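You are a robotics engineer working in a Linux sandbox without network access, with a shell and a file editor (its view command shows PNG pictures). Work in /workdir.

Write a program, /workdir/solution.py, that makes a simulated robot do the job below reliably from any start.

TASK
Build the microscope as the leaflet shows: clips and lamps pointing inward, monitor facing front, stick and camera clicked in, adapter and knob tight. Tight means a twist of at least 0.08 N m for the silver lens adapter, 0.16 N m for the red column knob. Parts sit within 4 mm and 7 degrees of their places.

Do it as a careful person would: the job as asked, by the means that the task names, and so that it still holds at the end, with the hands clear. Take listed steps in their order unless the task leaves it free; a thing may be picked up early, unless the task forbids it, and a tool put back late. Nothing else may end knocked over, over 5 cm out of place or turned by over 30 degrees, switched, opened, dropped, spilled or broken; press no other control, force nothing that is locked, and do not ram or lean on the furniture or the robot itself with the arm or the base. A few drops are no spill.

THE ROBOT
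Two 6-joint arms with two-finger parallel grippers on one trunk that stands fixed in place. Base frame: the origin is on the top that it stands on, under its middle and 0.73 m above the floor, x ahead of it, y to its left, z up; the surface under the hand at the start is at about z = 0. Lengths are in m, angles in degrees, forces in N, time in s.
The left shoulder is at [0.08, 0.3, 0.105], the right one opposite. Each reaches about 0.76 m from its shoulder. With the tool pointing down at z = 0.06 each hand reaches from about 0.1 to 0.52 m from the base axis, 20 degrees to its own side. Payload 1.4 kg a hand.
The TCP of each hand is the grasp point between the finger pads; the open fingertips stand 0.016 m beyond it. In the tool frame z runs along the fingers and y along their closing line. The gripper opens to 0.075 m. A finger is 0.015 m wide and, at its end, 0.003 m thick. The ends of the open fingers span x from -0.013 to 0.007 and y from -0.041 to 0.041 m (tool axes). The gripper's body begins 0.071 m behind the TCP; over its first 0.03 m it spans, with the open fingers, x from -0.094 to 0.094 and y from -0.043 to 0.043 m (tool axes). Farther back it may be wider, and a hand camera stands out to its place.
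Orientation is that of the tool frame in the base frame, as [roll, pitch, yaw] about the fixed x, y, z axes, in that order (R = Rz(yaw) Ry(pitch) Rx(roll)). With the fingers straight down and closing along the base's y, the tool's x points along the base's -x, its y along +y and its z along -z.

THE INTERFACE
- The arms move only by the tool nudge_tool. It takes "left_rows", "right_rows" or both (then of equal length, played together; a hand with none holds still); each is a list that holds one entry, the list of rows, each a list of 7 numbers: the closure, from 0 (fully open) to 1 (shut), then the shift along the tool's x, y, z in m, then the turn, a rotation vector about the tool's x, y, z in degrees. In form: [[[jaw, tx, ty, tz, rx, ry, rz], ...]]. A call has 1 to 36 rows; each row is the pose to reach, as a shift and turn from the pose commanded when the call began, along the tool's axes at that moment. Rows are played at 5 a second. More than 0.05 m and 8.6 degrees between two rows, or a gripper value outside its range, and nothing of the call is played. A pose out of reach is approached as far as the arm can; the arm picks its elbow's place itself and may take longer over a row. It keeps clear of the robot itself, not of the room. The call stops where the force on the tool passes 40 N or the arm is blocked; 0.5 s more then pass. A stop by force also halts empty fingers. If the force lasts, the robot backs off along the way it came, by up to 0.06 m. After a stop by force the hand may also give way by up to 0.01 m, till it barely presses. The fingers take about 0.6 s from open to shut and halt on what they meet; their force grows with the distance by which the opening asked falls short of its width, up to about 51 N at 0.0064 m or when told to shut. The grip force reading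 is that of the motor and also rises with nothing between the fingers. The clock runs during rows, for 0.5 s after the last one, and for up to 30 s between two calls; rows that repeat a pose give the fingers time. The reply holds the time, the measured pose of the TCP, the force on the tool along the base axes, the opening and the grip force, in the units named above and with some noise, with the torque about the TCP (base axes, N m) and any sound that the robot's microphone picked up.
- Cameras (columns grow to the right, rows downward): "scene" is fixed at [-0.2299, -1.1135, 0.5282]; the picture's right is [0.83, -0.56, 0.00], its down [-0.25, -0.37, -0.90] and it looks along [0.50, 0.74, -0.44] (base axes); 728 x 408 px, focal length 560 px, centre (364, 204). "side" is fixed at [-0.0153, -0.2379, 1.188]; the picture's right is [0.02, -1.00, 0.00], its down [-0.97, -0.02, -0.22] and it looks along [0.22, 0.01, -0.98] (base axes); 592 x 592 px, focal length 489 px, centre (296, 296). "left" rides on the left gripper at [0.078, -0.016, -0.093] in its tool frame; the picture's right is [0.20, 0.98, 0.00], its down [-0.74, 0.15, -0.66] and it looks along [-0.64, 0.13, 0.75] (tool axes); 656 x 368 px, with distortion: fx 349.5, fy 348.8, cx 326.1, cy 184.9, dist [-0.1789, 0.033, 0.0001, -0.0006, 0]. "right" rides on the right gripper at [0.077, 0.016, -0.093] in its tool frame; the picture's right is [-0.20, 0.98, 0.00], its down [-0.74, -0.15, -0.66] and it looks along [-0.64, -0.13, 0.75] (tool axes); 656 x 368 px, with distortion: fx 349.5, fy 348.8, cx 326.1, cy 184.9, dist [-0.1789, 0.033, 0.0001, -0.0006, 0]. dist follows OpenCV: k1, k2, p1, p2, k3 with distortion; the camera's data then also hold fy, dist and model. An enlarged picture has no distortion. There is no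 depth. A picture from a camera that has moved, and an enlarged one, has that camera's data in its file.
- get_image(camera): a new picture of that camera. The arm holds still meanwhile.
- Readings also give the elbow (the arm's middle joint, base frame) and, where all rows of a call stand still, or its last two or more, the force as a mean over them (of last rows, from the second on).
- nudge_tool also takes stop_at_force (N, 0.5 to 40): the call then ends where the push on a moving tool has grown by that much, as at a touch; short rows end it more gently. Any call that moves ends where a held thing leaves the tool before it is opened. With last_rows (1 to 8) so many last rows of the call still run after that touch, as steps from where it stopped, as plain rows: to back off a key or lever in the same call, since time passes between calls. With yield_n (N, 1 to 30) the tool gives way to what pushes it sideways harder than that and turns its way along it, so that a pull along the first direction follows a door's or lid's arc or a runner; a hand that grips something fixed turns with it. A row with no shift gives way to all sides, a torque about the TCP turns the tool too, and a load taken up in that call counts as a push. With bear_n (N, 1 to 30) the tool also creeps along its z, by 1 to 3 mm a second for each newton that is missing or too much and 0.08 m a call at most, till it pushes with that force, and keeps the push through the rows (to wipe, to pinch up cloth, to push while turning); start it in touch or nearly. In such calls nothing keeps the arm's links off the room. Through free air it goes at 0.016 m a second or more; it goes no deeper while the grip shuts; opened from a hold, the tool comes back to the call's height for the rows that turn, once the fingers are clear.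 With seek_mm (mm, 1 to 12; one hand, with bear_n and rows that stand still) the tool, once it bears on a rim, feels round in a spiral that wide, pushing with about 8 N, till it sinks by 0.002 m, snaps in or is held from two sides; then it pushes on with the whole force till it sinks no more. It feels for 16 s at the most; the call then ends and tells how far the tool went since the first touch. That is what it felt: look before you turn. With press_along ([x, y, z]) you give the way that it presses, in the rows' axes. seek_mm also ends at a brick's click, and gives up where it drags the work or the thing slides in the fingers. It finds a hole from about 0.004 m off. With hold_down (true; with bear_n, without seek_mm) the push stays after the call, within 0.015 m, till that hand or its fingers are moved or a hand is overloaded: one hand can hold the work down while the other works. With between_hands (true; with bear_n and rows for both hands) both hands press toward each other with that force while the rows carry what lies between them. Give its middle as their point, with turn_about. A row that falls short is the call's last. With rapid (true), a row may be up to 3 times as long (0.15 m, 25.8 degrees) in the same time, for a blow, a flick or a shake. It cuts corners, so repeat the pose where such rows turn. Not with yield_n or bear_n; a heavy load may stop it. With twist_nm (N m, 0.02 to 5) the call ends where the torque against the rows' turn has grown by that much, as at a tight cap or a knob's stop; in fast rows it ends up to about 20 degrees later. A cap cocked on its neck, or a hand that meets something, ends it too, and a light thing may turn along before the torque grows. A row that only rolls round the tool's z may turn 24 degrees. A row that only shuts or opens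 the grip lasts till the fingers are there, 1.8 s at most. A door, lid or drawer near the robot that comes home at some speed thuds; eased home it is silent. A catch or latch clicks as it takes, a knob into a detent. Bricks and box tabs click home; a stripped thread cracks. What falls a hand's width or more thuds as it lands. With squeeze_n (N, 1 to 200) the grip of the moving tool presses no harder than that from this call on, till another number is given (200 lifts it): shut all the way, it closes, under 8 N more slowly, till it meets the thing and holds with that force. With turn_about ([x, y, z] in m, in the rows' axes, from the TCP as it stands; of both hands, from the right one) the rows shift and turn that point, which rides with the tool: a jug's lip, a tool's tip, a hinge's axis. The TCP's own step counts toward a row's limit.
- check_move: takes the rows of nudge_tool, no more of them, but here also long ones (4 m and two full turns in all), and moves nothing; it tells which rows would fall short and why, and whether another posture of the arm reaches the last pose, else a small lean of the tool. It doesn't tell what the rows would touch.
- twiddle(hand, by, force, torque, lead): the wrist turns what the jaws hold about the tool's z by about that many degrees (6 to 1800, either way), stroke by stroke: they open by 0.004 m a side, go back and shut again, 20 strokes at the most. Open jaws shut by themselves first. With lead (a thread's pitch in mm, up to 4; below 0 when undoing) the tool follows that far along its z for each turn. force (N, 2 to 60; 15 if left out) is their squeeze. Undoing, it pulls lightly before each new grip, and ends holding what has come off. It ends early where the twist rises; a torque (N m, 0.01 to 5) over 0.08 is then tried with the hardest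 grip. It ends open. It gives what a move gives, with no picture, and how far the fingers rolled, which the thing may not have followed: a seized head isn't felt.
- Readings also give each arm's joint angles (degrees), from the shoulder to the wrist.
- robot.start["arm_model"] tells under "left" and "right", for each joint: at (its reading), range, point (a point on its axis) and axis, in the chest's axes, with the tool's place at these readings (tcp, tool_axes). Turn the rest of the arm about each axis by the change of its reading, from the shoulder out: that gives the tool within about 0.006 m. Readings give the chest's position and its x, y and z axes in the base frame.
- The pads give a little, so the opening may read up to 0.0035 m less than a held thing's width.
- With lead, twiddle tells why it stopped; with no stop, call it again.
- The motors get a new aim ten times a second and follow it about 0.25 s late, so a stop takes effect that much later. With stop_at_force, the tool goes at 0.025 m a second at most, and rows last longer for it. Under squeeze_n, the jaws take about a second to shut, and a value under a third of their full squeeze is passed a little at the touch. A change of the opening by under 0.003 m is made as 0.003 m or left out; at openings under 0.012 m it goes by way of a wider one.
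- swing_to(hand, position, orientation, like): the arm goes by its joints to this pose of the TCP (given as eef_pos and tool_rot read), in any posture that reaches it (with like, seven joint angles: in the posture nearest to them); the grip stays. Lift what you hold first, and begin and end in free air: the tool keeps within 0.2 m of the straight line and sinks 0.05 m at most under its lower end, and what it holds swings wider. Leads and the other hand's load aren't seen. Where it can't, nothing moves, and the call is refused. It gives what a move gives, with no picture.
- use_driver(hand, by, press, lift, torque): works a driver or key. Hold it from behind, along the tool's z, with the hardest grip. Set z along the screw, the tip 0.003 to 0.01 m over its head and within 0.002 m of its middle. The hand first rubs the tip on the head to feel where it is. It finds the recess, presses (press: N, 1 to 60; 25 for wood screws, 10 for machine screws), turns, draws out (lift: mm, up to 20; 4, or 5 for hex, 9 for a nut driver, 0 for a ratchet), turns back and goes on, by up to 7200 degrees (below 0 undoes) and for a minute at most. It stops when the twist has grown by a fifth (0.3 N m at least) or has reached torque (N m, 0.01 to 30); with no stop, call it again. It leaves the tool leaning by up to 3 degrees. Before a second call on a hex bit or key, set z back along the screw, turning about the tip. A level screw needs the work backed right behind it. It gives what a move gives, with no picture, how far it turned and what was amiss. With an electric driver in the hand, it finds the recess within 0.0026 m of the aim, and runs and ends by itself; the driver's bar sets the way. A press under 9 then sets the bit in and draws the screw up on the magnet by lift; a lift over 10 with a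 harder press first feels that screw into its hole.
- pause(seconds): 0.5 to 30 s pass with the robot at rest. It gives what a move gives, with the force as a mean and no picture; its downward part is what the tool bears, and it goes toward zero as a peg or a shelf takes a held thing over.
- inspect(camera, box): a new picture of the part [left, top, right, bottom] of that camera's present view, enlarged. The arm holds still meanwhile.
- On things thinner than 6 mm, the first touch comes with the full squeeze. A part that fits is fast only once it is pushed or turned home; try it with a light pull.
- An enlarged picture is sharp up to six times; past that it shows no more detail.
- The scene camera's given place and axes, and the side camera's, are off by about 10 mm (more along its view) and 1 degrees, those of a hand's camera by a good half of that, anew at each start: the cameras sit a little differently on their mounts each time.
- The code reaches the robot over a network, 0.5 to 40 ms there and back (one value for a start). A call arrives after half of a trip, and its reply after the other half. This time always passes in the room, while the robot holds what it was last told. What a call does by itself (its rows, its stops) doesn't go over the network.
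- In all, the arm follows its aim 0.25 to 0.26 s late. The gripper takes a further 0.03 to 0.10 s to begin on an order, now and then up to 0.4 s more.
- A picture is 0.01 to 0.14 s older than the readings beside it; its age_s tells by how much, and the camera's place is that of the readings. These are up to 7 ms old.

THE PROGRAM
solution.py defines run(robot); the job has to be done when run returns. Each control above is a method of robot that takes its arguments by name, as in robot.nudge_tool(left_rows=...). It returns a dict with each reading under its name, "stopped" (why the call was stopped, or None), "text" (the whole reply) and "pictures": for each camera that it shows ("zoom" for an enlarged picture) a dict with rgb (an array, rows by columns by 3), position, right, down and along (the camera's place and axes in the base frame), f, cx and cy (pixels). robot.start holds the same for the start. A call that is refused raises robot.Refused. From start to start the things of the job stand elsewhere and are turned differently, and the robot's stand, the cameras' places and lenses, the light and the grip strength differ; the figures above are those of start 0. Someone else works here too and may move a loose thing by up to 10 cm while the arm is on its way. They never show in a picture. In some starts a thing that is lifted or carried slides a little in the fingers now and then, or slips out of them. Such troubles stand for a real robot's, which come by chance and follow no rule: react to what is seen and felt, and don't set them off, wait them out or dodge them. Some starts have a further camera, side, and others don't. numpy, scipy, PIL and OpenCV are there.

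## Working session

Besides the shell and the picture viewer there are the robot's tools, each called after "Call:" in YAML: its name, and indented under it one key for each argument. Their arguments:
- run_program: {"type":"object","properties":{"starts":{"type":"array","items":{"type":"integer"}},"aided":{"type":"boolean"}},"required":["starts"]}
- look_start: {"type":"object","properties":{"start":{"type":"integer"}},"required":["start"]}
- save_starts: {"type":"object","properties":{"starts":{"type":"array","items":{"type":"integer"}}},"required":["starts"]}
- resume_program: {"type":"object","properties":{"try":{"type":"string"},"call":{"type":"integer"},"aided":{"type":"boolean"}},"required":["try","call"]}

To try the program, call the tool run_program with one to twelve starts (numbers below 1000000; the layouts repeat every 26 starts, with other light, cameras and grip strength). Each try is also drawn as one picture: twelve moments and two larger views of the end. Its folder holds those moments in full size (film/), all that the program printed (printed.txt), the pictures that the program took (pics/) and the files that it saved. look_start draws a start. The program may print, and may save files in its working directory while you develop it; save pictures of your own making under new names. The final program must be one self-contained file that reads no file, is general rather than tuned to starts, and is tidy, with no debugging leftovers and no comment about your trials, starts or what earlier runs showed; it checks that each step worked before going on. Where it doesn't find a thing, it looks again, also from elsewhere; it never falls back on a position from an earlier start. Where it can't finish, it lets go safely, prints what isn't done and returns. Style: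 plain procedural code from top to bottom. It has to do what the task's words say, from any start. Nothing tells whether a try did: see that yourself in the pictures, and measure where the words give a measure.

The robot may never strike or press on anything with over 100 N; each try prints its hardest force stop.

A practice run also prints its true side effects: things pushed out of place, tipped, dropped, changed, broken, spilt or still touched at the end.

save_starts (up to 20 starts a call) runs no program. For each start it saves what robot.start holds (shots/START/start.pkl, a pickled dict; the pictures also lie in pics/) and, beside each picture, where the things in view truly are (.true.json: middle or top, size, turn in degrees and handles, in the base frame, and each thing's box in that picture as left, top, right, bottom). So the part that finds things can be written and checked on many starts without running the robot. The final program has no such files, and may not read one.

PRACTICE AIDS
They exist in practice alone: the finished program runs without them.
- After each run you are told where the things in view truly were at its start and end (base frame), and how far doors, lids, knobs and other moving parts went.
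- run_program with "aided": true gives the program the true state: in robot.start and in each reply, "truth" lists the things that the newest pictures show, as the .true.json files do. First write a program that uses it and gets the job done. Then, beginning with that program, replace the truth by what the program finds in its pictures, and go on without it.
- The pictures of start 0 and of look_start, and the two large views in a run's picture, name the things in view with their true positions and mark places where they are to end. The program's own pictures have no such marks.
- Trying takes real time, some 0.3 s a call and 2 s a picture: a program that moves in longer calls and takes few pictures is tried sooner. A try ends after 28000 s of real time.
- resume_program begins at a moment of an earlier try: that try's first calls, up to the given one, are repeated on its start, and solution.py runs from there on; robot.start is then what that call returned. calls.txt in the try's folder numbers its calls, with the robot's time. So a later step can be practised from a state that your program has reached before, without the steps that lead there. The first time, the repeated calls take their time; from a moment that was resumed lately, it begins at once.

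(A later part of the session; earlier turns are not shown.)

Call:
run_program:
  starts: [36,11,44,6,7,8,9,27]
  aided: true

```text
start 36: the program ran to its end; ended at 1982 s after 1177 calls; force stops 0; side effects: none; picture: runs/032_start36/film.png
truly, at the start (base frame, m): blue stage plate middle [0.125, 0.009, 0.005], turned -87.0 degrees; stage clip middle [0.121, 0.233, 0.007], turned -91.0 degrees; spot lamp middle [0.388, 0.253, 0.051], turned 1.0 degrees; stage clip middle [0.251, 0.167, 0.007], turned -58.0 degrees; spot lamp middle [0.389, 0.193, 0.051], turned 1.0 degrees; long column sleeve middle [0.478, 0.016, 0.039], turned -98.0 degrees; short column sleeve middle [0.443, 0.203, 0.023], turned -100.0 degrees; focus arm middle [0.333, -0.236, 0.014], turned -81.0 degrees; zoom lens middle [0.234, -0.32, 0.046], turned -104.0 degrees; grey monitor bracket middle [0.532, -0.266, 0.011], turned -125.0 degrees; small monitor middle [0.547, -0.421, 0.045], turned -75.0 degrees; red memory stick middle [0.379, 0.135, 0.031], turned -89.0 degrees; silver lens adapter middle [0.228, -0.439, 0.012], turned -77.0 degrees; blue camera middle [0.359, -0.314, 0.021], turned -89.0 degrees; red column knob middle [0.411, -0.34, 0.009], turned -90.0 degrees; black divider middle [0.397, 0.402, 0.036], turned 0.0 degrees
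truly, at the end (base frame, m): blue stage plate middle [0.29, -0.07, 0.025], turned -90.0 degrees; stage clip middle [0.29, -0.104, 0.037], turned 86.0 degrees; spot lamp middle [0.29, -0.139, 0.053], turned 90.0 degrees; stage clip middle [0.29, -0.036, 0.037], turned -91.0 degrees; spot lamp middle [0.29, -0.001, 0.053], turned -90.0 degrees; long column sleeve middle [0.383, -0.07, 0.059], turned -90.0 degrees; short column sleeve middle [0.383, -0.07, 0.149], turned 180.0 degrees; focus arm middle [0.333, -0.07, 0.111], turned -90.0 degrees; zoom lens middle [0.29, -0.071, 0.112], turned 16.0 degrees; grey monitor bracket middle [0.382, -0.135, 0.182], turned -90.0 degrees; small monitor middle [0.382, -0.164, 0.217], turned -90.0 degrees; red memory stick middle [0.367, -0.008, 0.033], turned -91.0 degrees; silver lens adapter middle [0.288, -0.071, 0.164], turned 72.0 degrees; blue camera middle [0.288, -0.071, 0.189], turned 58.0 degrees; red column knob middle [0.383, -0.07, 0.198], turned 20.0 degrees; red scrap tray middle [0.2, -0.73, 0.012], turned -90.0 degrees
base [315.44 -70.16   0.     0.     0.    -0.09]
[274] turned first clip -2.7
[296] turned first clip 6.8
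[312] turned first clip -3.0
[329] turned first clip -8.1
[799] >> Fitting the bracket: the bracket is not where it was.
[807] found again bracket [ 635. -203.   -0.    0.   -0. -112.] err=[ 2.1 -0.8 -0.3] tilt=[-0.1  0. ] yaw=-0.3
[1175] >> The microscope is built.
real s 2732 in calls 2519 cpu 162 MB 485

start 11: the program ran to its end; ended at 425 s after 183 calls; force stops 0; side effects: none; picture: runs/032_start11/film.png
truly, at the start (base frame, m): blue stage plate middle [0.238, -0.124, 0.005], turned -86.0 degrees; stage clip middle [0.119, -0.006, 0.007], turned -117.0 degrees; spot lamp middle [0.35, -0.046, 0.051], turned 16.0 degrees; stage clip middle [0.277, -0.018, 0.007], turned -84.0 degrees; spot lamp middle [0.366, -0.104, 0.051], turned 16.0 degrees; long column sleeve middle [0.454, -0.154, 0.039], turned -92.0 degrees; short column sleeve middle [0.434, -0.015, 0.023], turned -117.0 degrees; focus arm middle [0.241, -0.52, 0.014], turned -90.0 degrees; zoom lens middle [0.286, -0.611, 0.046], turned -75.0 degrees; grey monitor bracket middle [0.514, -0.43, 0.011], turned -96.0 degrees; small monitor middle [0.434, -0.752, 0.045], turned -122.0 degrees; red memory stick middle [0.371, -0.163, 0.031], turned -74.0 degrees; silver lens adapter middle [0.172, -0.648, 0.012], turned -127.0 degrees; blue camera middle [0.369, -0.572, 0.021], turned -114.0 degrees; red column knob middle [0.254, -0.717, 0.009], turned -56.0 degrees; white dock middle [0.41, 0.295, 0.026], turned -90.0 degrees
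truly, at the end (base frame, m): blue stage plate middle [0.238, -0.124, 0.005], turned -86.0 degrees; stage clip middle [0.119, -0.006, 0.007], turned -117.0 degrees; spot lamp middle [0.35, -0.046, 0.051], turned 16.0 degrees; stage clip middle [0.277, -0.018, 0.007], turned -84.0 degrees; spot lamp middle [0.366, -0.104, 0.051], turned 16.0 degrees; long column sleeve middle [0.454, -0.154, 0.039], turned -92.0 degrees; short column sleeve middle [0.434, -0.015, 0.023], turned -117.0 degrees; focus arm middle [0.241, -0.52, 0.014], turned -90.0 degrees; zoom lens middle [0.286, -0.611, 0.046], turned -75.0 degrees; grey monitor bracket middle [0.514, -0.43, 0.011], turned -96.0 degrees; small monitor middle [0.434, -0.752, 0.045], turned -122.0 degrees; red memory stick middle [0.371, -0.163, 0.031], turned -74.0 degrees; silver lens adapter middle [0.172, -0.648, 0.012], turned -127.0 degrees; blue camera middle [0.369, -0.572, 0.021], turned -114.0 degrees; red column knob middle [0.254, -0.717, 0.009], turned -56.0 degrees; white dock middle [0.41, 0.445, 0.026], turned -90.0 degrees
base [ 315.54 -319.46    0.      0.      0.      0.33]
[181] >> Stopped: not found: lens. Not fitted: plate, clip, clip, stick, lamp, lamp, long sleeve, focus arm, lens, adapter, camera, short sleeve, bracket, knob, monitor.
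real s 487 in calls 375 cpu 58 MB 401

start 44: the program ran to its end; ended at 1732 s after 1049 calls; force stops 0; side effects: none; picture: runs/032_start44/film.png
truly, at the start (base frame, m): blue stage plate middle [0.257, 0.123, 0.005], turned -80.0 degrees; stage clip middle [0.177, 0.234, 0.007], turned -125.0 degrees; spot lamp middle [0.377, 0.249, 0.051], turned 1.0 degrees; stage clip middle [0.242, 0.256, 0.007], turned -76.0 degrees; spot lamp middle [0.379, 0.189, 0.051], turned 1.0 degrees; long column sleeve middle [0.451, 0.12, 0.039], turned -106.0 degrees; short column sleeve middle [0.435, 0.193, 0.023], turned -105.0 degrees; focus arm middle [0.194, -0.218, 0.014], turned -97.0 degrees; zoom lens middle [0.165, -0.323, 0.046], turned -90.0 degrees; grey monitor bracket middle [0.506, -0.208, 0.011], turned -96.0 degrees; small monitor middle [0.524, -0.378, 0.045], turned -82.0 degrees; red memory stick middle [0.369, 0.131, 0.031], turned -89.0 degrees; silver lens adapter middle [0.254, -0.315, 0.012], turned -88.0 degrees; blue camera middle [0.349, -0.325, 0.021], turned -79.0 degrees; red column knob middle [0.305, -0.453, 0.009], turned -93.0 degrees; black divider middle [0.397, 0.402, 0.036], turned 0.0 degrees
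truly, at the end (base frame, m): blue stage plate middle [0.29, -0.07, 0.025], turned -90.0 degrees; stage clip middle [0.29, -0.037, 0.037], turned -88.0 degrees; spot lamp middle [0.29, -0.139, 0.053], turned 89.0 degrees; stage clip middle [0.29, -0.104, 0.037], turned 86.0 degrees; spot lamp middle [0.29, -0.001, 0.053], turned -91.0 degrees; long column sleeve middle [0.383, -0.07, 0.059], turned -90.0 degrees; short column sleeve middle [0.383, -0.07, 0.149], turned -90.0 degrees; focus arm middle [0.333, -0.07, 0.111], turned -90.0 degrees; zoom lens middle [0.289, -0.069, 0.112], turned -85.0 degrees; grey monitor bracket middle [0.383, -0.135, 0.182], turned -90.0 degrees; small monitor middle [0.382, -0.164, 0.217], turned -91.0 degrees; red memory stick middle [0.366, -0.008, 0.033], turned -90.0 degrees; silver lens adapter middle [0.288, -0.07, 0.164], turned 21.0 degrees; blue camera middle [0.287, -0.07, 0.189], turned 70.0 degrees; red column knob middle [0.383, -0.07, 0.198], turned 17.0 degrees; red scrap tray middle [0.2, -0.73, 0.012], turned -90.0 degrees
base [315.43 -70.11   0.     0.     0.    -0.17]
[385] >> Fitting the focus arm: the hand does not get to its place.
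[395] found again focus arm [ 244. -223.    1.    0.   -0.   -7.] err=[0.3 0.6 0.6] tilt=[-0.  -0.2] yaw=-0.0
[407] >> Fitting the focus arm: the hand does not get to its place.
[417] found again focus arm [ 244. -224.    0.    0.    0.   -7.] err=[0.4 0.3 0.1] tilt=[ 0.1 -0.1] yaw=-0.0
[429] >> Fitting the focus arm: the hand does not get to its place.
[439] found again focus arm [ 243. -223.    0.    0.    0.   -7.] err=[0.1 0.6 0.4] tilt=[ 0.1 -0.1] yaw=-0.1
[733] >> Fitting the bracket: the bracket is not where it was.
[742] found again bracket [ 513. -144.   -0.    0.   -0.  -96.] err=[ 0.6  0.2 -0.4] tilt=[-0.2 -0.1] yaw=-0.0
[1048] >> The microscope is built.
real s 2373 in calls 2197 cpu 121 MB 460

start 6: the program ran to its end; ended at 1981 s after 1153 calls; force stops 0; side effects: none; picture: runs/032_start6/film.png
truly, at the start (base frame, m): blue stage plate middle [0.19, -0.121, 0.005], turned -64.0 degrees; stage clip middle [0.185, 0.001, 0.007], turned -83.0 degrees; spot lamp middle [0.297, -0.035, 0.051], turned 12.0 degrees; stage clip middle [0.301, 0.03, 0.007], turned -59.0 degrees; spot lamp middle [0.309, -0.094, 0.051], turned 12.0 degrees; long column sleeve middle [0.406, -0.252, 0.039], turned -101.0 degrees; short column sleeve middle [0.386, -0.179, 0.023], turned -106.0 degrees; focus arm middle [0.183, -0.496, 0.014], turned -70.0 degrees; zoom lens middle [0.172, -0.594, 0.046], turned -68.0 degrees; grey monitor bracket middle [0.471, -0.454, 0.011], turned -86.0 degrees; small monitor middle [0.407, -0.73, 0.045], turned -71.0 degrees; red memory stick middle [0.31, -0.153, 0.031], turned -78.0 degrees; silver lens adapter middle [0.097, -0.639, 0.012], turned -79.0 degrees; blue camera middle [0.302, -0.601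, 0.021], turned -84.0 degrees; red column knob middle [0.265, -0.674, 0.009], turned -91.0 degrees; white dock middle [0.36, 0.295, 0.026], turned -90.0 degrees
truly, at the end (base frame, m): blue stage plate middle [0.241, -0.32, 0.025], turned -90.0 degrees; stage clip middle [0.24, -0.286, 0.037], turned -92.0 degrees; spot lamp middle [0.241, -0.389, 0.053], turned 90.0 degrees; stage clip middle [0.241, -0.353, 0.037], turned 92.0 degrees; spot lamp middle [0.241, -0.251, 0.053], turned -90.0 degrees; long column sleeve middle [0.335, -0.32, 0.059], turned -90.0 degrees; short column sleeve middle [0.334, -0.32, 0.149], turned -90.0 degrees; focus arm middle [0.285, -0.32, 0.111], turned -90.0 degrees; zoom lens middle [0.241, -0.32, 0.112], turned -50.0 degrees; grey monitor bracket middle [0.334, -0.385, 0.182], turned -90.0 degrees; small monitor middle [0.334, -0.414, 0.216], turned -90.0 degrees; red memory stick middle [0.318, -0.258, 0.033], turned 88.0 degrees; silver lens adapter middle [0.24, -0.321, 0.164], turned -40.0 degrees; blue camera middle [0.239, -0.321, 0.189], turned 24.0 degrees; red column knob middle [0.334, -0.32, 0.198], turned 13.0 degrees; white dock middle [0.36, 0.445, 0.026], turned -90.0 degrees
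base [ 265.64 -321.13    0.      0.      0.      0.21]
[208] turned second clip 35.9
[222] turned second clip 59.2
[237] turned second clip 59.9
[252] turned second clip 59.9
[268] turned second clip 75.2
[283] turned first clip 2.6
[1151] >> The microscope is built.
real s 3133 in calls 2929 cpu 153 MB 486

start 7: the program ran to its end; ended at 1916 s after 1098 calls; force stops 0; side effects: none; picture: runs/032_start7/film.png
truly, at the start (base frame, m): blue stage plate middle [0.152, -0.104, 0.005], turned -66.0 degrees; stage clip middle [0.15, 0.014, 0.007], turned -68.0 degrees; spot lamp middle [0.312, -0.052, 0.051], turned -2.0 degrees; stage clip middle [0.283, 0.025, 0.007], turned -77.0 degrees; spot lamp middle [0.31, -0.112, 0.051], turned -2.0 degrees; long column sleeve middle [0.378, -0.153, 0.039], turned -97.0 degrees; short column sleeve middle [0.423, -0.029, 0.023], turned -66.0 degrees; focus arm middle [0.279, -0.509, 0.014], turned -86.0 degrees; zoom lens middle [0.127, -0.577, 0.046], turned -89.0 degrees; grey monitor bracket middle [0.509, -0.437, 0.011], turned -67.0 degrees; small monitor middle [0.498, -0.664, 0.045], turned -74.0 degrees; red memory stick middle [0.297, -0.169, 0.031], turned -92.0 degrees; silver lens adapter middle [0.209, -0.718, 0.012], turned -103.0 degrees; blue camera middle [0.298, -0.581, 0.021], turned -102.0 degrees; red column knob middle [0.329, -0.686, 0.009], turned -86.0 degrees; white dock middle [0.36, 0.295, 0.026], turned -90.0 degrees
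truly, at the end (base frame, m): blue stage plate middle [0.243, -0.32, 0.025], turned 90.0 degrees; stage clip middle [0.242, -0.286, 0.037], turned -90.0 degrees; spot lamp middle [0.242, -0.39, 0.053], turned 90.0 degrees; stage clip middle [0.242, -0.354, 0.037], turned 90.0 degrees; spot lamp middle [0.242, -0.251, 0.053], turned -90.0 degrees; long column sleeve middle [0.335, -0.32, 0.059], turned -90.0 degrees; short column sleeve middle [0.335, -0.32, 0.149], turned -90.0 degrees; focus arm middle [0.286, -0.32, 0.111], turned -90.0 degrees; zoom lens middle [0.242, -0.32, 0.112], turned -142.0 degrees; grey monitor bracket middle [0.334, -0.385, 0.182], turned -91.0 degrees; small monitor middle [0.333, -0.413, 0.217], turned -91.0 degrees; red memory stick middle [0.319, -0.258, 0.033], turned -91.0 degrees; silver lens adapter middle [0.24, -0.321, 0.164], turned 178.0 degrees; blue camera middle [0.24, -0.321, 0.189], turned -32.0 degrees; red column knob middle [0.335, -0.32, 0.198], turned 15.0 degrees; white dock middle [0.36, 0.445, 0.026], turned -90.0 degrees
base [ 264.97 -319.45    0.      0.      0.     -0.08]
[241] turned second clip 39.2
[255] turned second clip 2.7
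[623] >> Straightening the first clip: the first clip is not where it was.
[643] turned first clip -6.4
[733] turned second clip 6.1
[748] turned second clip -10.9
[1097] >> The microscope is built.
real s 2782 in calls 2599 cpu 166 MB 501

start 8: the program ran to its end; ended at 1597 s after 919 calls; force stops 0; side effects: none; picture: runs/032_start8/film.png
truly, at the start (base frame, m): blue stage plate middle [0.153, -0.134, 0.005], turned -81.0 degrees; stage clip middle [0.221, 0.048, 0.007], turned -90.0 degrees; spot lamp middle [0.324, -0.018, 0.051], turned 0.0 degrees; stage clip middle [0.258, -0.102, 0.007], turned -124.0 degrees; spot lamp middle [0.324, -0.078, 0.051], turned 0.0 degrees; long column sleeve middle [0.379, -0.131, 0.039], turned -71.0 degrees; short column sleeve middle [0.392, -0.074, 0.023], turned -72.0 degrees; focus arm middle [0.279, -0.471, 0.014], turned -87.0 degrees; zoom lens middle [0.226, -0.584, 0.046], turned -100.0 degrees; grey monitor bracket middle [0.408, -0.535, 0.011], turned -77.0 degrees; small monitor middle [0.431, -0.71, 0.045], turned -61.0 degrees; red memory stick middle [0.314, -0.136, 0.031], turned -90.0 degrees; silver lens adapter middle [0.22, -0.716, 0.012], turned -123.0 degrees; blue camera middle [0.306, -0.56, 0.021], turned -54.0 degrees; red column knob middle [0.339, -0.676, 0.009], turned -103.0 degrees; white dock middle [0.36, 0.295, 0.026], turned -90.0 degrees
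truly, at the end (base frame, m): blue stage plate middle [0.24, -0.32, 0.025], turned 90.0 degrees; stage clip middle [0.241, -0.354, 0.037], turned 88.0 degrees; spot lamp middle [0.24, -0.389, 0.053], turned 90.0 degrees; stage clip middle [0.241, -0.287, 0.037], turned -89.0 degrees; spot lamp middle [0.24, -0.25, 0.053], turned -91.0 degrees; long column sleeve middle [0.334, -0.32, 0.059], turned -90.0 degrees; short column sleeve middle [0.333, -0.32, 0.149], turned -90.0 degrees; focus arm middle [0.284, -0.32, 0.111], turned -90.0 degrees; zoom lens middle [0.24, -0.32, 0.112], turned -45.0 degrees; grey monitor bracket middle [0.333, -0.385, 0.182], turned -90.0 degrees; small monitor middle [0.332, -0.414, 0.216], turned -90.0 degrees; red memory stick middle [0.317, -0.258, 0.033], turned -92.0 degrees; silver lens adapter middle [0.239, -0.321, 0.166], turned 17.0 degrees; blue camera middle [0.238, -0.321, 0.191], turned 31.0 degrees; red column knob middle [0.333, -0.32, 0.198], turned 3.0 degrees; white dock middle [0.36, 0.445, 0.026], turned -90.0 degrees
base [ 265.24 -321.57    0.      0.      0.      0.16]
[213] turned second clip -2.6
[628] >> Fitting the bracket: the bracket is not where it was.
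[636] found again bracket [ 361. -510.   -1.   -0.    0.  -91.] err=[-0.2 -2.8 -0.8] tilt=[ 0.1 -0. ] yaw=0.6
[918] >> The microscope is built.
real s 2265 in calls 2108 cpu 107 MB 469

start 9: the program ran to its end; ended at 1010 s after 411 calls; force stops 0; side effects: none; picture: runs/032_start9/film.png
truly, at the start (base frame, m): blue stage plate middle [0.139, -0.108, 0.005], turned -128.0 degrees; stage clip middle [0.317, 0.02, 0.007], turned -57.0 degrees; spot lamp middle [0.324, -0.054, 0.051], turned -8.0 degrees; stage clip middle [0.184, 0.002, 0.007], turned -75.0 degrees; spot lamp middle [0.315, -0.114, 0.051], turned -8.0 degrees; long column sleeve middle [0.433, -0.131, 0.039], turned -70.0 degrees; short column sleeve middle [0.422, -0.054, 0.023], turned -102.0 degrees; focus arm middle [0.214, -0.497, 0.014], turned -108.0 degrees; zoom lens middle [0.19, -0.585, 0.046], turned -98.0 degrees; grey monitor bracket middle [0.427, -0.446, 0.011], turned -74.0 degrees; small monitor middle [0.471, -0.625, 0.045], turned -61.0 degrees; red memory stick middle [0.296, -0.17, 0.031], turned -98.0 degrees; silver lens adapter middle [0.116, -0.665, 0.012], turned -124.0 degrees; blue camera middle [0.254, -0.582, 0.021], turned -94.0 degrees; red column knob middle [0.291, -0.658, 0.009], turned -114.0 degrees; white dock middle [0.36, 0.295, 0.026], turned -90.0 degrees
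truly, at the end (base frame, m): blue stage plate middle [0.245, -0.319, 0.043], turned 90.0 degrees; stage clip middle [0.317, 0.02, 0.007], turned -57.0 degrees; spot lamp middle [0.324, -0.054, 0.051], turned -8.0 degrees; stage clip middle [0.184, 0.002, 0.007], turned -75.0 degrees; spot lamp middle [0.315, -0.114, 0.051], turned -8.0 degrees; long column sleeve middle [0.433, -0.131, 0.039], turned -70.0 degrees; short column sleeve middle [0.422, -0.054, 0.023], turned -102.0 degrees; focus arm middle [0.214, -0.497, 0.014], turned -108.0 degrees; zoom lens middle [0.19, -0.585, 0.046], turned -98.0 degrees; grey monitor bracket middle [0.427, -0.446, 0.011], turned -74.0 degrees; small monitor middle [0.471, -0.625, 0.045], turned -61.0 degrees; red memory stick middle [0.296, -0.17, 0.031], turned -98.0 degrees; silver lens adapter middle [0.116, -0.665, 0.012], turned -124.0 degrees; blue camera middle [0.254, -0.582, 0.021], turned -94.0 degrees; red column knob middle [0.291, -0.658, 0.009], turned -114.0 degrees; white dock middle [0.36, 0.445, 0.026], turned -90.0 degrees
base [ 265.54 -320.52    0.      0.      0.      0.17]
[124] >> Fitting the plate: the arm was stopped on its way.
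[167] >> Fitting the plate: the plate was not found again.
[208] >> Fitting the plate: the plate was not found again.
[248] >> Fitting the plate: the plate was not found again.
[287] >> Fitting the plate: the plate was not found again.
[327] >> Fitting the plate: the plate was not found again.
[367] >> Fitting the plate: the plate was not found again.
[408] >> Fitting the plate: the plate was not found again.
[409] >> Stopped: the plate could not be fitted. Not fitted: plate, clip, clip, stick, lamp, lamp, long sleeve, focus arm, lens, adapter, camera, short sleeve, bracket, knob, monitor.
real s 967 in calls 860 cpu 53 MB 582

start 27: the program ran to its end; ended at 2001 s after 1186 calls; force stops 0; side effects: none; picture: runs/032_start27/film.png
truly, at the start (base frame, m): blue stage plate middle [0.196, 0.399, 0.005], turned -76.0 degrees; stage clip middle [0.095, 0.445, 0.007], turned -80.0 degrees; spot lamp middle [0.302, 0.516, 0.051], turned 14.0 degrees; stage clip middle [0.144, 0.508, 0.007], turned -120.0 degrees; spot lamp middle [0.316, 0.459, 0.051], turned 15.0 degrees; long column sleeve middle [0.414, 0.306, 0.039], turned -112.0 degrees; short column sleeve middle [0.405, 0.449, 0.023], turned -61.0 degrees; focus arm middle [0.199, -0.021, 0.014], turned -91.0 degrees; zoom lens middle [0.189, -0.095, 0.046], turned -69.0 degrees; grey monitor bracket middle [0.375, -0.023, 0.011], turned -77.0 degrees; small monitor middle [0.498, -0.21, 0.045], turned -100.0 degrees; red memory stick middle [0.32, 0.4, 0.031], turned -76.0 degrees; silver lens adapter middle [0.292, -0.229, 0.012], turned -86.0 degrees; blue camera middle [0.282, -0.113, 0.021], turned -89.0 degrees; red column knob middle [0.206, -0.177, 0.009], turned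 -111.0 degrees; black divider middle [0.219, 0.652, 0.036], turned 0.0 degrees
truly, at the end (base frame, m): blue stage plate middle [0.241, 0.18, 0.025], turned -90.0 degrees; stage clip middle [0.24, 0.147, 0.037], turned 91.0 degrees; spot lamp middle [0.241, 0.111, 0.053], turned 88.0 degrees; stage clip middle [0.24, 0.214, 0.037], turned -90.0 degrees; spot lamp middle [0.24, 0.25, 0.053], turned -91.0 degrees; long column sleeve middle [0.334, 0.181, 0.059], turned -90.0 degrees; short column sleeve middle [0.333, 0.18, 0.149], turned -90.0 degrees; focus arm middle [0.284, 0.18, 0.111], turned -90.0 degrees; zoom lens middle [0.24, 0.181, 0.112], turned -156.0 degrees; grey monitor bracket middle [0.332, 0.116, 0.182], turned -91.0 degrees; small monitor middle [0.331, 0.086, 0.217], turned -91.0 degrees; red memory stick middle [0.317, 0.242, 0.033], turned 88.0 degrees; silver lens adapter middle [0.239, 0.18, 0.166], turned -153.0 degrees; blue camera middle [0.238, 0.18, 0.191], turned -26.0 degrees; red column knob middle [0.333, 0.18, 0.197], turned -74.0 degrees; black divider middle [0.219, 0.652, 0.036], turned 0.0 degrees
base [264.57 179.47   0.     0.     0.     0.  ]
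[149] >> Fitting the clip: the first clip is not where it was.
[157] found again first clip [102. 550.  -0.   0.   0. -80.] err=[ 0.4  2.1 -0.3] tilt=[ 0. -0.] yaw=-0.6
[223] turned second clip -10.0
[360] >> Fitting the stick: the stick does not go in.
[482] >> Fitting the stick: the stick does not go in.
[1151] >> Fitting the monitor: the hand does not get to its place.
[1184] >> The microscope is built.
real s 3007 in calls 2853 cpu 121 MB 461
```

```bash
cd /workdir; for s in 8 27 7; do echo "## $s"; awk '/===== adapter/{f=1} /===== camera/{f=0} f' runs/032_start$s/log.txt | grep -v " [lr] \(first\|second\) clip" | sed 's/^ *//' | tr -s ' ' | cut -c1-130 | grep -v "^\[[0-9]*\] [lr] " ; done | head -230
```

```text
## 8
===== adapter 746.0 1100
[437] saved before9
[437] PLAN adapter 0.02 r+12
[451] load True [ 0.6 -0.4 -0.8 -0.1 -0.3 0. ]
[451] close_on r tool [ 218.62 -714.79 18.77] q [-71. 38. -12. -37. 5. 19.] F [2.5, -2.9, 1.2] M [0.02, 0.0, -0.02] open 34.3 t 76
[453] load False [ 0.6 -0.4 -0.8 -0.1 -0.3 0. ]
[453] saved held9
[455] load True [ 1.2 -0.3 -1.8 -0. -0.2 -0. ]
[458] load True [ 1.4 -0.1 -2. 0. 0. -0. ]
[461] wiped [-1. 0.3 1.7 -0. 0.1 -0.8] [-1.4, -1.1, 2.8] q [ -4. -24. 23. -11. -4. -18.]
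[462] engage True [-1.3 0.4 -4.5 -0. 0.4 -0.9]
[462] stroke (np.int64(50), np.int64(-75))
[463] twist 0.071 [ -1.7 0.1 1.2 1. -0.2 -39.6] [0.0, -1.7, 4.6]
[464] twist 0.070 [ -1.8 -0. 1.1 2. -0.4 -74. ] [-1.8, -0.8, 3.8]
[469] twist 0.072 [-1.5 -0.4 -0.5 -0.7 0.6 10.9] [1.7, -0.4, 3.2]
[470] twist 0.108 [ -2.2 -0.5 -0.9 0.6 0.2 -29. ] [0.4, 0.4, 2.7]
[471] twist 0.122 [ -2. 0.4 -0.9 1.5 0.2 -69.2] [-0.4, -1.6, 1.2]
[472] twist 0.094 [ -2.1 0.3 -0.6 1.6 0. -74.4] [-1.1, -1.2, 0.2]
[477] twist 0.099 [-0.1 0.3 -0.5 -0.6 -0.1 10.7] [2.4, -0.4, 4.1]
[478] twist 0.048 [ -0.3 -1.4 -0.6 0.7 -0.2 -29.2] [1.4, 0.8, 2.5]
[479] twist 0.109 [ -0.5 -1.3 -0.6 1.5 -0.1 -69.2] [-0.6, -0.9, 2.8]
[480] twist 0.109 [ -0.8 -1.6 -0.5 1.6 -0.2 -74.3] [-1.7, -1.7, 0.4]
[485] twist 0.060 [ 0.4 -0.1 0.4 -0.6 -0.4 10.6] [2.8, 0.1, 5.9]
[486] twist 0.091 [ -0. -0.5 0. 0.6 -0.2 -29.4] [0.8, -0.9, 2.3]
[487] twist 0.079 [ -0.4 -1. -0.1 1.4 -0.4 -69.5] [-0.6, -0.7, 1.8]
[488] twist 0.109 [ -0.7 -1.3 0.2 1.7 -0.6 -74.4] [1.2, -0.9, 2.5]
[493] twist 0.072 [-0.9 0.2 -0.4 -0.8 -0.1 10.7] [2.9, -1.1, 7.0]
[494] twist 0.109 [ -1.1 -0.8 -0.4 0.6 -0.1 -29.3] [-1.3, -0.3, 1.7]
[495] twist 0.130 [ -1.5 -0.8 -0.6 1.5 -0.1 -69. ] [-1.0, -1.0, 3.6]
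[496] twist 0.132 [ -1.5 -0.9 -0.7 1.7 -0.2 -74.3] [-0.5, -2.0, 3.4]
[501] twist 0.098 [ 0. 0.4 -1.8 -0.5 0.4 10.9] [2.1, -0.3, 2.8]
[502] twist 0.059 [ -0.3 -1. -1.6 0.4 0. -29.4] [1.2, 1.1, 1.8]
[503] twist 0.092 [ -0.4 -1.2 -1.8 1.5 -0.1 -69.4] [-2.0, -2.2, 0.5]
[504] twist 0.111 [ -0.8 -1.9 -2. 1.8 -0.1 -74.4] [0.7, -0.7, 0.3]
[509] twist 0.073 [ 0.5 -0.7 -0.6 -0.7 -0.2 11.1] [1.5, 0.1, 3.6]
[510] twist 0.051 [ -0.9 -1.4 -0.4 0.5 -0.2 -29.3] [0.5, 0.2, 2.6]
[511] twist 0.178 [ -1.4 -1.3 -3.1 0.4 0.5 -36.7] [-2.3, -1.0, 9.7]
[512] twist 0.195 [ -1.9 -0.9 -2.3 0.7 0.1 -44.6] [1.0, -0.4, 13.3]
[513] twist 0.166 [ -2. -1.2 -2.9 0.8 0.3 -52.6] [-0.8, -0.7, 11.6]
[514] twist 0.200 [ -1.9 -1.1 -2.8 1.2 0.1 -60.8] [-0.3, -1.9, 13.1]
[515] twist 0.186 [ -2.4 -1.1 -3.1 1.2 0.3 -68.6] [-1.1, -1.0, 12.0]
[516] twist 0.166 [ -2.6 -1.5 -2.5 1.5 -0.1 -73.4] [-1.4, -1.0, 12.0]
[521] twist 0.161 [-1.4 1.3 -4.1 -1.1 0.7 43.2] [1.4, -0.4, 13.1]
[522] twist 0.166 [-1.5 0.8 -4.1 -1.1 0.9 35.5] [0.8, -0.6, 13.6]
[523] twist 0.188 [-1.2 0.7 -4.2 -1. 0.9 27.1] [2.2, -1.3, 12.9]
[524] twist 0.238 [-1.2 0.7 -4.1 -0.7 0.7 19.6] [1.4, -2.2, 14.5]
[525] twist 0.167 [-1.3 0.5 -4. -0.5 0.6 11.4] [2.3, -1.1, 11.7]
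[526] twist 0.166 [-1.1 0.4 -3.8 -0.2 0.7 3.7] [1.0, -0.6, 8.9]
[527] twist 0.187 [-0.9 0.5 -3.6 -0.3 0.6 -4.7] [2.7, -2.4, 12.2]
[528] twist 0.189 [ -1.2 -0.1 -3.7 0.1 0.6 -12.7] [1.8, -1.5, 10.5]
[529] twist 0.185 [ -1.5 -0.1 -3.6 0.3 0.6 -20.7] [1.7, -1.3, 11.6]
[530] twist 0.197 [ -1.4 -0.6 -3.8 0.6 0.4 -28.6] [0.0, -1.4, 11.9]
[531] twist 0.177 [ -1.4 -0.8 -3.9 1. 0.4 -36.5] [0.7, -0.7, 9.2]
[532] twist 0.224 [ -1.5 -0.2 -4. 0.9 0.5 -44.3] [-0.2, -0.9, 11.0]
[533] twist 0.217 [ -1.8 -0.8 -3.9 1. 0.4 -52.4] [0.0, -1.8, 9.2]
[534] twist 0.189 [ -1.6 -1. -3.9 1.1 0.3 -60.4] [-1.7, -2.2, 9.1]
[535] twist 0.187 [ -1.9 -0.7 -4. 1.3 0.3 -68.4] [-1.9, -1.1, 10.1]
[536] twist 0.217 [ -2. -1.2 -3.6 1.4 0. -73.7] [-1.1, -1.6, 10.4]
[541] twist 0.179 [-0.1 2.6 -4.1 -0.9 0.4 43.3] [0.9, -0.8, 13.7]
[542] twist 0.156 [-0.4 1.6 -4. -0.8 0.6 35.6] [1.7, 0.8, 12.8]
[543] twist 0.107 [-0.3 1.5 -4.2 -0.6 0.6 27.6] [1.8, -0.6, 12.7]
[544] twist 0.167 [ 0.2 0.8 -4. -0.5 0.6 19.5] [1.8, -0.2, 10.8]
[545] twist 0.165 [ 0.4 0.7 -4. -0.3 0.6 11.9] [1.7, -0.1, 11.8]
[546] twist 0.134 [ 0.4 0.5 -4.1 -0.3 0.5 3.3] [2.1, 0.0, 11.7]
[547] twist 0.176 [ 0.7 0. -4.2 0. 0.5 -4.6] [2.0, -1.5, 10.3]
[548] twist 0.175 [ 0.3 -0.4 -4.1 0.1 0.5 -12.3] [3.1, -1.7, 10.2]
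[549] twist 0.177 [ 0. -0.3 -4. 0.3 0.5 -20.5] [2.9, -2.7, 11.1]
[550] twist 0.215 [ -0.1 -0.6 -4.1 0.5 0.4 -28.6] [0.6, -1.4, 9.5]
[551] twist 0.214 [ -0.1 -0.5 -4.1 0.7 0.3 -36.4] [-0.7, -1.2, 10.1]
[552] twist 0.213 [ -0.2 -1.4 -4.1 0.9 0.4 -44.4] [-1.6, -1.3, 8.4]
[552] screw True [ -0.2 -1.4 -4.1 0.9 0.4 -44.4]
[557] on parent adapter [ 0.2 -0.4 0.4 0. 0.2 0. ]
[557] GAP adapter 0.2 err=[ 1.1 -2.6 -1.6] tilt=[-1.8 -0. ] yaw=0.0
[557] clear_view right ('second clip',) 0.83
[559] CLIP second clip 0.4 true err=[-0.7 -1. -0. ] tilt=[0. 0.] yaw=-0.8
[559] clear_view right ('first clip',) 0.83
[561] CLIP first clip -1.5 true err=[-0.2 -1.2 -0. ] tilt=[0. 0.] yaw=2.2
## 27
===== adapter 1261.3 1776
[733] saved before9
[733] PLAN adapter 0.04 l+30
[747] load True [-1.7 0.2 -0.6 0.1 -0.4 -0. ]
[747] close_on l tool [ 287.79 -223.95 15.7 ] q [-66. 56. -40. -45. 7. 11.] F [-1.3, 3.8, 0.5] M [-0.06, -0.02, 0.01] open 34.3 t 
[749] load True [-1.3 0.2 -0.7 0. -0.4 -0. ]
[749] saved held9
[751] load True [-1.6 -0.1 0.1 -0. -0.4 0. ]
[756] load True [-1.3 0. -0.3 -0. -0. 0. ]
[759] wiped [ 0.5 1.2 1.1 0.2 0.5 -0.3] [-1.0, 0.1, -0.3] q [-35. -32. 29. -28. -3. -4.]
[760] engage True [ 0.3 1.3 -5.6 0.4 0.8 -0.8]
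[760] stroke (np.int64(65), np.int64(-75))
[761] twist 0.080 [ -0.4 0.7 0.8 0.8 0.4 -39.7] [-3.2, -1.4, 2.1]
[762] twist 0.068 [ -0.9 0.8 1.2 1.7 0.2 -74.6] [-2.0, -3.0, 3.7]
[767] twist 0.178 [ 1.4 1.1 -1.5 -0.9 0. 25.8] [1.2, -2.1, 4.5]
[768] twist 0.098 [ -0. 1.3 -1.8 0.1 0.5 -14.4] [-1.8, -1.5, -0.1]
[769] twist 0.127 [ -0.6 0.8 -1.3 1. 0.6 -54.6] [-3.6, -2.5, -0.1]
[770] twist 0.115 [ -1. 0.7 -1.2 1.6 0.5 -74.6] [-2.7, -1.4, -0.1]
[775] twist 0.100 [ 1.4 2.1 -1.3 -0.7 0.3 25.8] [0.6, -3.0, 4.5]
[776] twist 0.143 [ 0.5 1.1 -1.8 0.3 0.6 -14.6] [-1.3, -1.3, 0.8]
[777] twist 0.080 [ -0.4 0.2 -1.5 1.5 0.4 -54.4] [-2.7, -1.2, -0.9]
[778] twist 0.063 [ -0.8 0.4 -1.1 2. 0.2 -74.8] [-2.2, -1.1, -0.2]
[783] twist 0.122 [ 0.3 1.8 -3.1 -0.3 0.3 25.6] [0.0, -3.8, 3.1]
[784] twist 0.123 [ -0.2 1.5 -3.4 0.7 0.8 -14.8] [-2.0, -2.4, 0.2]
[785] twist 0.079 [ -0.2 1.1 -2.5 1.5 0.7 -54.5] [-2.4, -2.5, 0.2]
[786] twist 0.069 [ -0.6 0.9 -2.7 2.1 0.5 -74.5] [-3.0, -1.4, -0.3]
[791] twist 0.137 [ 0.9 1.2 -1.6 -1. 0.2 25.9] [-0.2, -3.0, 4.2]
[792] twist 0.148 [ -0.1 0.8 -1.8 0.2 0.4 -14.7] [-2.4, -1.3, 0.3]
[793] twist 0.087 [ -1. 0.4 -1.6 1. 0.3 -54.4] [-2.5, -1.9, -0.1]
[794] twist 0.085 [ -1.2 0.8 -1.1 1.4 0.5 -74.3] [-2.6, -1.9, 0.4]
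[799] twist 0.078 [ 2.4 1.1 -1.4 -1. 0.2 25.8] [0.6, -2.2, 3.3]
[800] twist 0.081 [ 0.6 0.2 -1.8 -0. 0.3 -14.6] [-1.0, -1.5, 1.1]
[801] twist 0.124 [ -0.9 -0.5 -1.1 0.9 0.3 -54.6] [-1.7, -2.4, 0.6]
[802] twist 0.101 [ -1.8 1.8 -4.9 1.8 1.4 -62.9] [-3.6, -3.6, 10.3]
[803] twist 0.134 [ -2. 1.7 -3.8 1.8 1.2 -70.7] [-3.4, -2.7, 10.8]
[804] twist 0.106 [ -1.7 1.5 -4.1 2.1 0.9 -74.6] [-3.1, -3.5, 12.9]
[809] twist 0.200 [-0.2 2.8 -3.7 -1.6 0.5 58.5] [0.2, -1.8, 15.1]
[810] twist 0.176 [-0.4 3.2 -3.8 -1.2 0.5 50.4] [-0.8, -2.9, 14.9]
[811] twist 0.153 [-1.3 3.3 -4.2 -0.5 0.7 42.3] [-0.5, -1.5, 14.9]
[812] twist 0.249 [-2.1 3.7 -5.1 -0.4 1. 34.1] [-1.9, -3.6, 14.4]
[813] twist 0.243 [-2.1 3.6 -5.9 -0.1 1.2 26.1] [0.5, -2.7, 14.7]
[814] twist 0.235 [-2.3 3.2 -6. 0.4 1.3 18.3] [1.0, -3.2, 13.3]
[814] screw True [-2.3 3.2 -6. 0.4 1.3 18.3]
[819] on parent adapter [ 0.1 -0.1 0.5 -0. -0.1 -0. ]
[819] GAP adapter 0.16 err=[ 0.4 -0.5 -1.6] tilt=[-1.8 -0. ] yaw=0.0
[819] clear_view left ('second clip',) 0.83
[821] CLIP second clip -0.1 true err=[-0.4 0.1 0. ] tilt=[0. 0.] yaw=0.0
[821] clear_view left ('first clip',) 0.83
[823] CLIP first clip 1.0 true err=[-0.6 -1.1 0. ] tilt=[0. 0.] yaw=-1.0
## 7
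===== adapter 815.3 1059
[466] saved before9
[466] PLAN adapter 0.02 r+18
[477] load True [-0.5 -0.1 -0.8 0. -0.8 -0. ]
[477] close_on r tool [ 204.71 -713.61 16.35] q [-72. 33. -4. -46. 7. 17.] F [0.9, -0.5, 0.4] M [0.01, 0.01, -0.05] open 34.8 t 82
[479] load True [-0.8 0.1 -0.7 0. -0.8 -0. ]
[479] saved held9
[481] load True [-1. 0.3 0. 0. -0.3 -0. ]
[484] wiped [-3.6 2. 3.9 0.3 0.3 -0.5] [-3.4, 1.1, 1.9] q [ -8. -30. 24. -13. -3. -7.]
[485] engage True [-3.9 2.5 -2.4 0.4 0.5 -0.8]
[485] stroke (np.int64(55), np.int64(-70))
[486] twist 0.090 [ -1.6 2.6 3.6 1. -0.8 -39.8] [-0.9, -0.9, 0.4]
[487] twist 0.082 [ -0.3 0.6 3.6 2.2 -1.4 -69.7] [-1.2, -1.8, 0.9]
[492] twist 0.052 [-1.5 -0.2 1.6 -1.7 -0.2 15.6] [1.3, -1.5, 0.9]
[493] twist 0.095 [ -2.3 0. 1.8 -0.1 -0.4 -25.1] [-0.6, -1.9, 0.5]
[494] twist 0.095 [ -2.5 0.4 1.8 1.4 -0.7 -64.9] [1.2, -2.4, 1.5]
[495] twist 0.076 [ -2.5 0.5 1.7 1.7 -0.9 -69.6] [0.1, -1.8, 0.3]
[500] twist 0.118 [-2.6 -0.7 1.3 -1.7 0.1 15.2] [2.5, -1.5, 2.4]
[501] twist 0.078 [ -3.4 0. 1. -0.1 -0.2 -24.8] [-0.8, -1.6, -0.3]
[502] twist 0.085 [ -2.8 1.4 1. 1.6 -0.4 -64.8] [-1.6, -0.9, 0.0]
[503] twist 0.114 [ -2.8 1.4 1. 1.9 -0.5 -69.6] [-1.7, -2.9, 0.3]
[508] twist 0.068 [-2.9 -0.3 0.7 -2. 0.1 15.3] [0.9, -1.9, 1.9]
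[509] twist 0.085 [ -3.9 0.4 0.7 -0.1 -0.1 -24.8] [-0.7, -1.2, 1.1]
[510] twist 0.094 [ -3.3 1.5 0.8 1.6 -0.5 -64.6] [-1.0, -1.2, 0.9]
[511] twist 0.088 [ -3.1 1.4 0.9 1.8 -0.4 -69.5] [-0.7, -0.6, 0.9]
[516] twist 0.076 [-2. -0.7 1.4 -1.7 -0.2 15.2] [0.7, -1.8, 0.1]
[517] twist 0.089 [ -2.9 -0.5 1. -0.2 -0.4 -24.6] [-0.3, -0.8, 0.2]
[518] twist 0.074 [ -2.9 0.3 1. 1.8 -0.8 -64.4] [-0.5, -2.1, 1.3]
[519] twist 0.061 [ -2.8 0.7 0.8 1.8 -0.9 -69.6] [2.2, -1.1, 3.7]
[524] twist 0.044 [-2.6 -0.7 -0.3 -1.9 -0.2 15.3] [2.4, -2.6, 1.9]
[525] twist 0.080 [ -3.2 0.4 -0.4 -0. -0.1 -24.9] [-0.8, -0.9, 0.2]
[526] twist 0.093 [ -2.5 1.7 -0.1 1.8 -0.4 -64.5] [-0.9, -1.2, 1.1]
[527] twist 0.065 [ -2.5 1.7 -0.1 2.1 -0.5 -69.4] [0.1, -1.0, 1.5]
[532] twist 0.060 [-2.3 0. -0.9 -1.4 -0.1 15.5] [1.9, -1.1, 1.2]
[533] twist 0.097 [ -2.4 0.9 -1.3 0.1 -0.2 -25.1] [-0.8, -2.2, 1.0]
[534] twist 0.090 [ -4.3 1.3 -4.6 0.2 0.7 -32.9] [1.1, -1.8, 11.2]
[535] twist 0.083 [ -4.2 1.3 -4.8 0.5 0.6 -40.9] [0.2, -1.7, 10.6]
[536] twist 0.085 [ -4. 1.5 -4.2 0.8 0.7 -48.7] [0.4, -1.8, 9.7]
[537] twist 0.082 [ -4.1 1.8 -3.8 1.2 0.2 -56.7] [1.4, -1.6, 11.8]
[538] twist 0.090 [ -3.7 1.9 -4.3 1.7 0.3 -64.6] [0.0, -2.8, 10.7]
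[539] twist 0.090 [ -3.5 1.9 -4.1 1.7 0.1 -69.8] [0.4, -2.2, 10.6]
[544] twist 0.116 [-4.8 -2. -3.2 -3. 0.7 46.6] [0.5, -3.5, 13.9]
[545] twist 0.082 [-5.2 -1.9 -3.4 -2.6 0.7 39.2] [1.4, -1.8, 13.5]
[546] twist 0.072 [-5.4 -1.4 -3.4 -2.2 0.8 31.3] [1.0, -1.7, 14.6]
[547] twist 0.064 [-5.8 -0.8 -3.4 -1.9 1. 22.9] [1.1, -2.0, 12.7]
[548] twist 0.131 [-5.6 -0.7 -3.2 -1.4 1. 15. ] [2.0, -2.2, 13.9]
[549] twist 0.103 [-5.7 -0. -3.6 -1.2 0.6 7.2] [1.6, -1.8, 14.1]
[550] twist 0.056 [-5.7 0.5 -4.3 -0.9 1.2 -1. ] [0.9, -1.5, 12.7]
[551] twist 0.078 [-6.8 1. -3.4 -0.5 0.9 -9. ] [3.5, -1.7, 11.1]
[552] twist 0.111 [ -6.3 1.1 -4.9 -0.2 1.2 -17. ] [0.4, -1.8, 10.9]
[553] twist 0.095 [ -6. 1.7 -5.1 0.2 1.1 -24.8] [0.0, -1.1, 9.5]
[554] twist 0.058 [ -5.8 2.2 -5.1 0.4 1.1 -32.6] [0.6, -0.9, 10.4]
[555] twist 0.080 [ -5.4 2.2 -4.9 0.8 0.9 -40.6] [0.3, 0.2, 8.7]
[556] twist 0.082 [ -5.1 2.6 -4.8 1.1 0.9 -48.6] [0.4, -1.3, 11.6]
[557] twist 0.081 [ -4.7 2.8 -4.9 1.5 0.6 -56.5] [0.1, -1.3, 13.2]
[558] twist 0.069 [ -4. 3. -4.5 1.8 0.8 -64.5] [0.6, -1.7, 11.2]
[559] twist 0.091 [ -3.8 3.1 -4.5 2.1 0.4 -69.3] [-0.2, -1.5, 12.7]
[564] twist 0.115 [-3.8 -1. -4. -2.8 0.6 46.8] [2.2, -4.2, 13.8]
[565] twist 0.096 [-4.3 -1. -4.2 -2.4 0.6 38.9] [1.4, -3.1, 13.1]
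[566] twist 0.073 [-4. -0.4 -4.5 -2.1 0.5 31. ] [1.2, -2.7, 11.4]
[567] twist 0.068 [-4.8 -0.3 -4.2 -1.6 0.6 23. ] [2.6, -1.3, 13.6]
[568] twist 0.088 [-4.8 -0.1 -4.3 -1.4 0.6 15. ] [2.0, -2.7, 13.5]
[569] twist 0.052 [-4.7 -0.5 -4.3 -1.1 0.5 7.1] [1.8, -1.0, 14.0]
[570] twist 0.110 [-4.9 0.4 -4.2 -0.8 0.6 -0.8] [0.8, -1.9, 12.0]
[571] twist 0.068 [-5.3 0.3 -4.7 -0.3 0.8 -9. ] [1.9, -0.7, 11.9]
[572] twist 0.051 [ -5.1 1.2 -5. -0.3 0.7 -16.9] [1.3, -1.6, 10.8]
[573] twist 0.053 [ -4.8 1.3 -6.4 0. 1. -24.8] [0.2, -0.6, 10.4]
[574] twist 0.047 [ -4.7 1.6 -5.8 0.5 0.7 -32.7] [0.2, -1.9, 9.8]
[575] twist 0.121 [ -4.5 1.9 -5.6 0.7 0.7 -40.7] [0.2, -1.4, 9.2]
[576] twist 0.051 [ -4. 2. -5.9 0.9 0.8 -48.7] [0.3, -0.5, 11.1]
[577] twist 0.073 [ -4. 2.1 -5.8 1.5 0.3 -56.6] [-0.1, -1.3, 12.1]
[578] twist 0.114 [ -3.5 2.3 -4.3 1.6 0.4 -64.4] [1.5, -0.9, 13.3]
[579] twist 0.126 [ -3.4 2.2 -4.8 1.9 0.2 -69.1] [-0.2, -0.7, 11.1]
[584] twist 0.012 [-4.5 -0.9 -3.8 -2.5 0.5 46.9] [-0.3, -1.4, 12.5]
[585] twist 0.062 [-4.8 -1. -3.7 -2.1 0.6 39.1] [2.2, -3.5, 14.4]
[586] twist 0.031 [-5.1 -0.7 -4. -2. 0.3 30.8] [2.0, -2.3, 12.5]
[587] twist 0.119 [-5.6 -0.3 -4.3 -1.5 0.4 23. ] [1.0, -3.3, 13.1]
[588] twist 0.073 [-5.8 0.2 -3.9 -1.3 0.4 15. ] [1.7, -2.5, 13.4]
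[589] twist 0.062 [-5.5 0.6 -3.8 -0.7 0.6 7.2] [1.0, -1.4, 12.8]
[590] twist 0.131 [-5.5 1.3 -4.1 -0.4 0.9 -0.8] [1.1, -1.5, 10.1]
[591] twist 0.110 [-5.8 1.6 -4.1 -0.3 0.8 -9.3] [1.1, -2.5, 9.6]
[592] twist 0.101 [ -5.6 2. -4.8 -0. 0.9 -17.1] [0.7, -2.5, 11.3]
[593] twist 0.072 [ -5.2 2. -5.6 0.5 0.9 -24.7] [-0.1, -0.9, 10.1]
[594] twist 0.082 [ -5.1 2. -5.6 0.8 0.9 -32.6] [-0.3, -0.8, 10.8]
[595] twist 0.108 [ -4.9 2.6 -5.8 1. 0.7 -40.6] [-0.1, -2.0, 10.6]
[596] twist 0.086 [ -4.4 3.2 -5.4 1.3 0.3 -48.9] [0.3, -1.1, 10.4]
[597] twist 0.108 [ -3.9 3.4 -5.4 1.6 0.4 -56.9] [-1.0, -1.6, 10.6]
[598] twist 0.101 [ -3.6 3.7 -5.2 2.1 0.2 -64.4] [0.1, -1.7, 11.5]
[599] twist 0.091 [ -3.2 3.4 -4.7 2.1 0.3 -69.8] [0.7, -1.3, 10.7]
[604] twist 0.125 [-4. -1.4 -4.5 -2.8 0.9 47.4] [0.1, -1.1, 11.8]
[605] twist 0.157 [-4.5 -1.4 -4.4 -2.5 1. 39.5] [1.0, -3.2, 13.0]
[606] twist 0.139 [-4.7 -1.5 -4.5 -2.1 0.9 31.7] [2.3, -2.3, 13.0]
[607] twist 0.132 [-5.2 -1.3 -4.8 -2. 0.7 23.2] [2.3, -2.6, 13.7]
[608] twist 0.164 [-5.4 -1. -4.7 -1.6 0.9 15.8] [1.5, -3.1, 12.5]
[609] twist 0.199 [-5.6 -0.3 -4.6 -1.3 0.5 8.1] [2.8, -2.6, 13.5]
[610] twist 0.207 [-5.7 0.5 -5. -1.2 1. -0.3] [1.8, -3.0, 11.7]
[611] twist 0.213 [-5.9 0.3 -4.3 -0.8 0.8 -8.3] [2.2, -2.4, 11.0]
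[611] screw True [-5.9 0.3 -4.3 -0.8 0.8 -8.3]
[616] on parent adapter [ 0.2 0.5 -0.6 -0.2 0.1 0. ]
[616] GAP adapter 0.25 err=[-0.2 0.6 0.4] tilt=[-1.8 0. ] yaw=0.0
[616] clear_view right ('first clip',) 0.83
```

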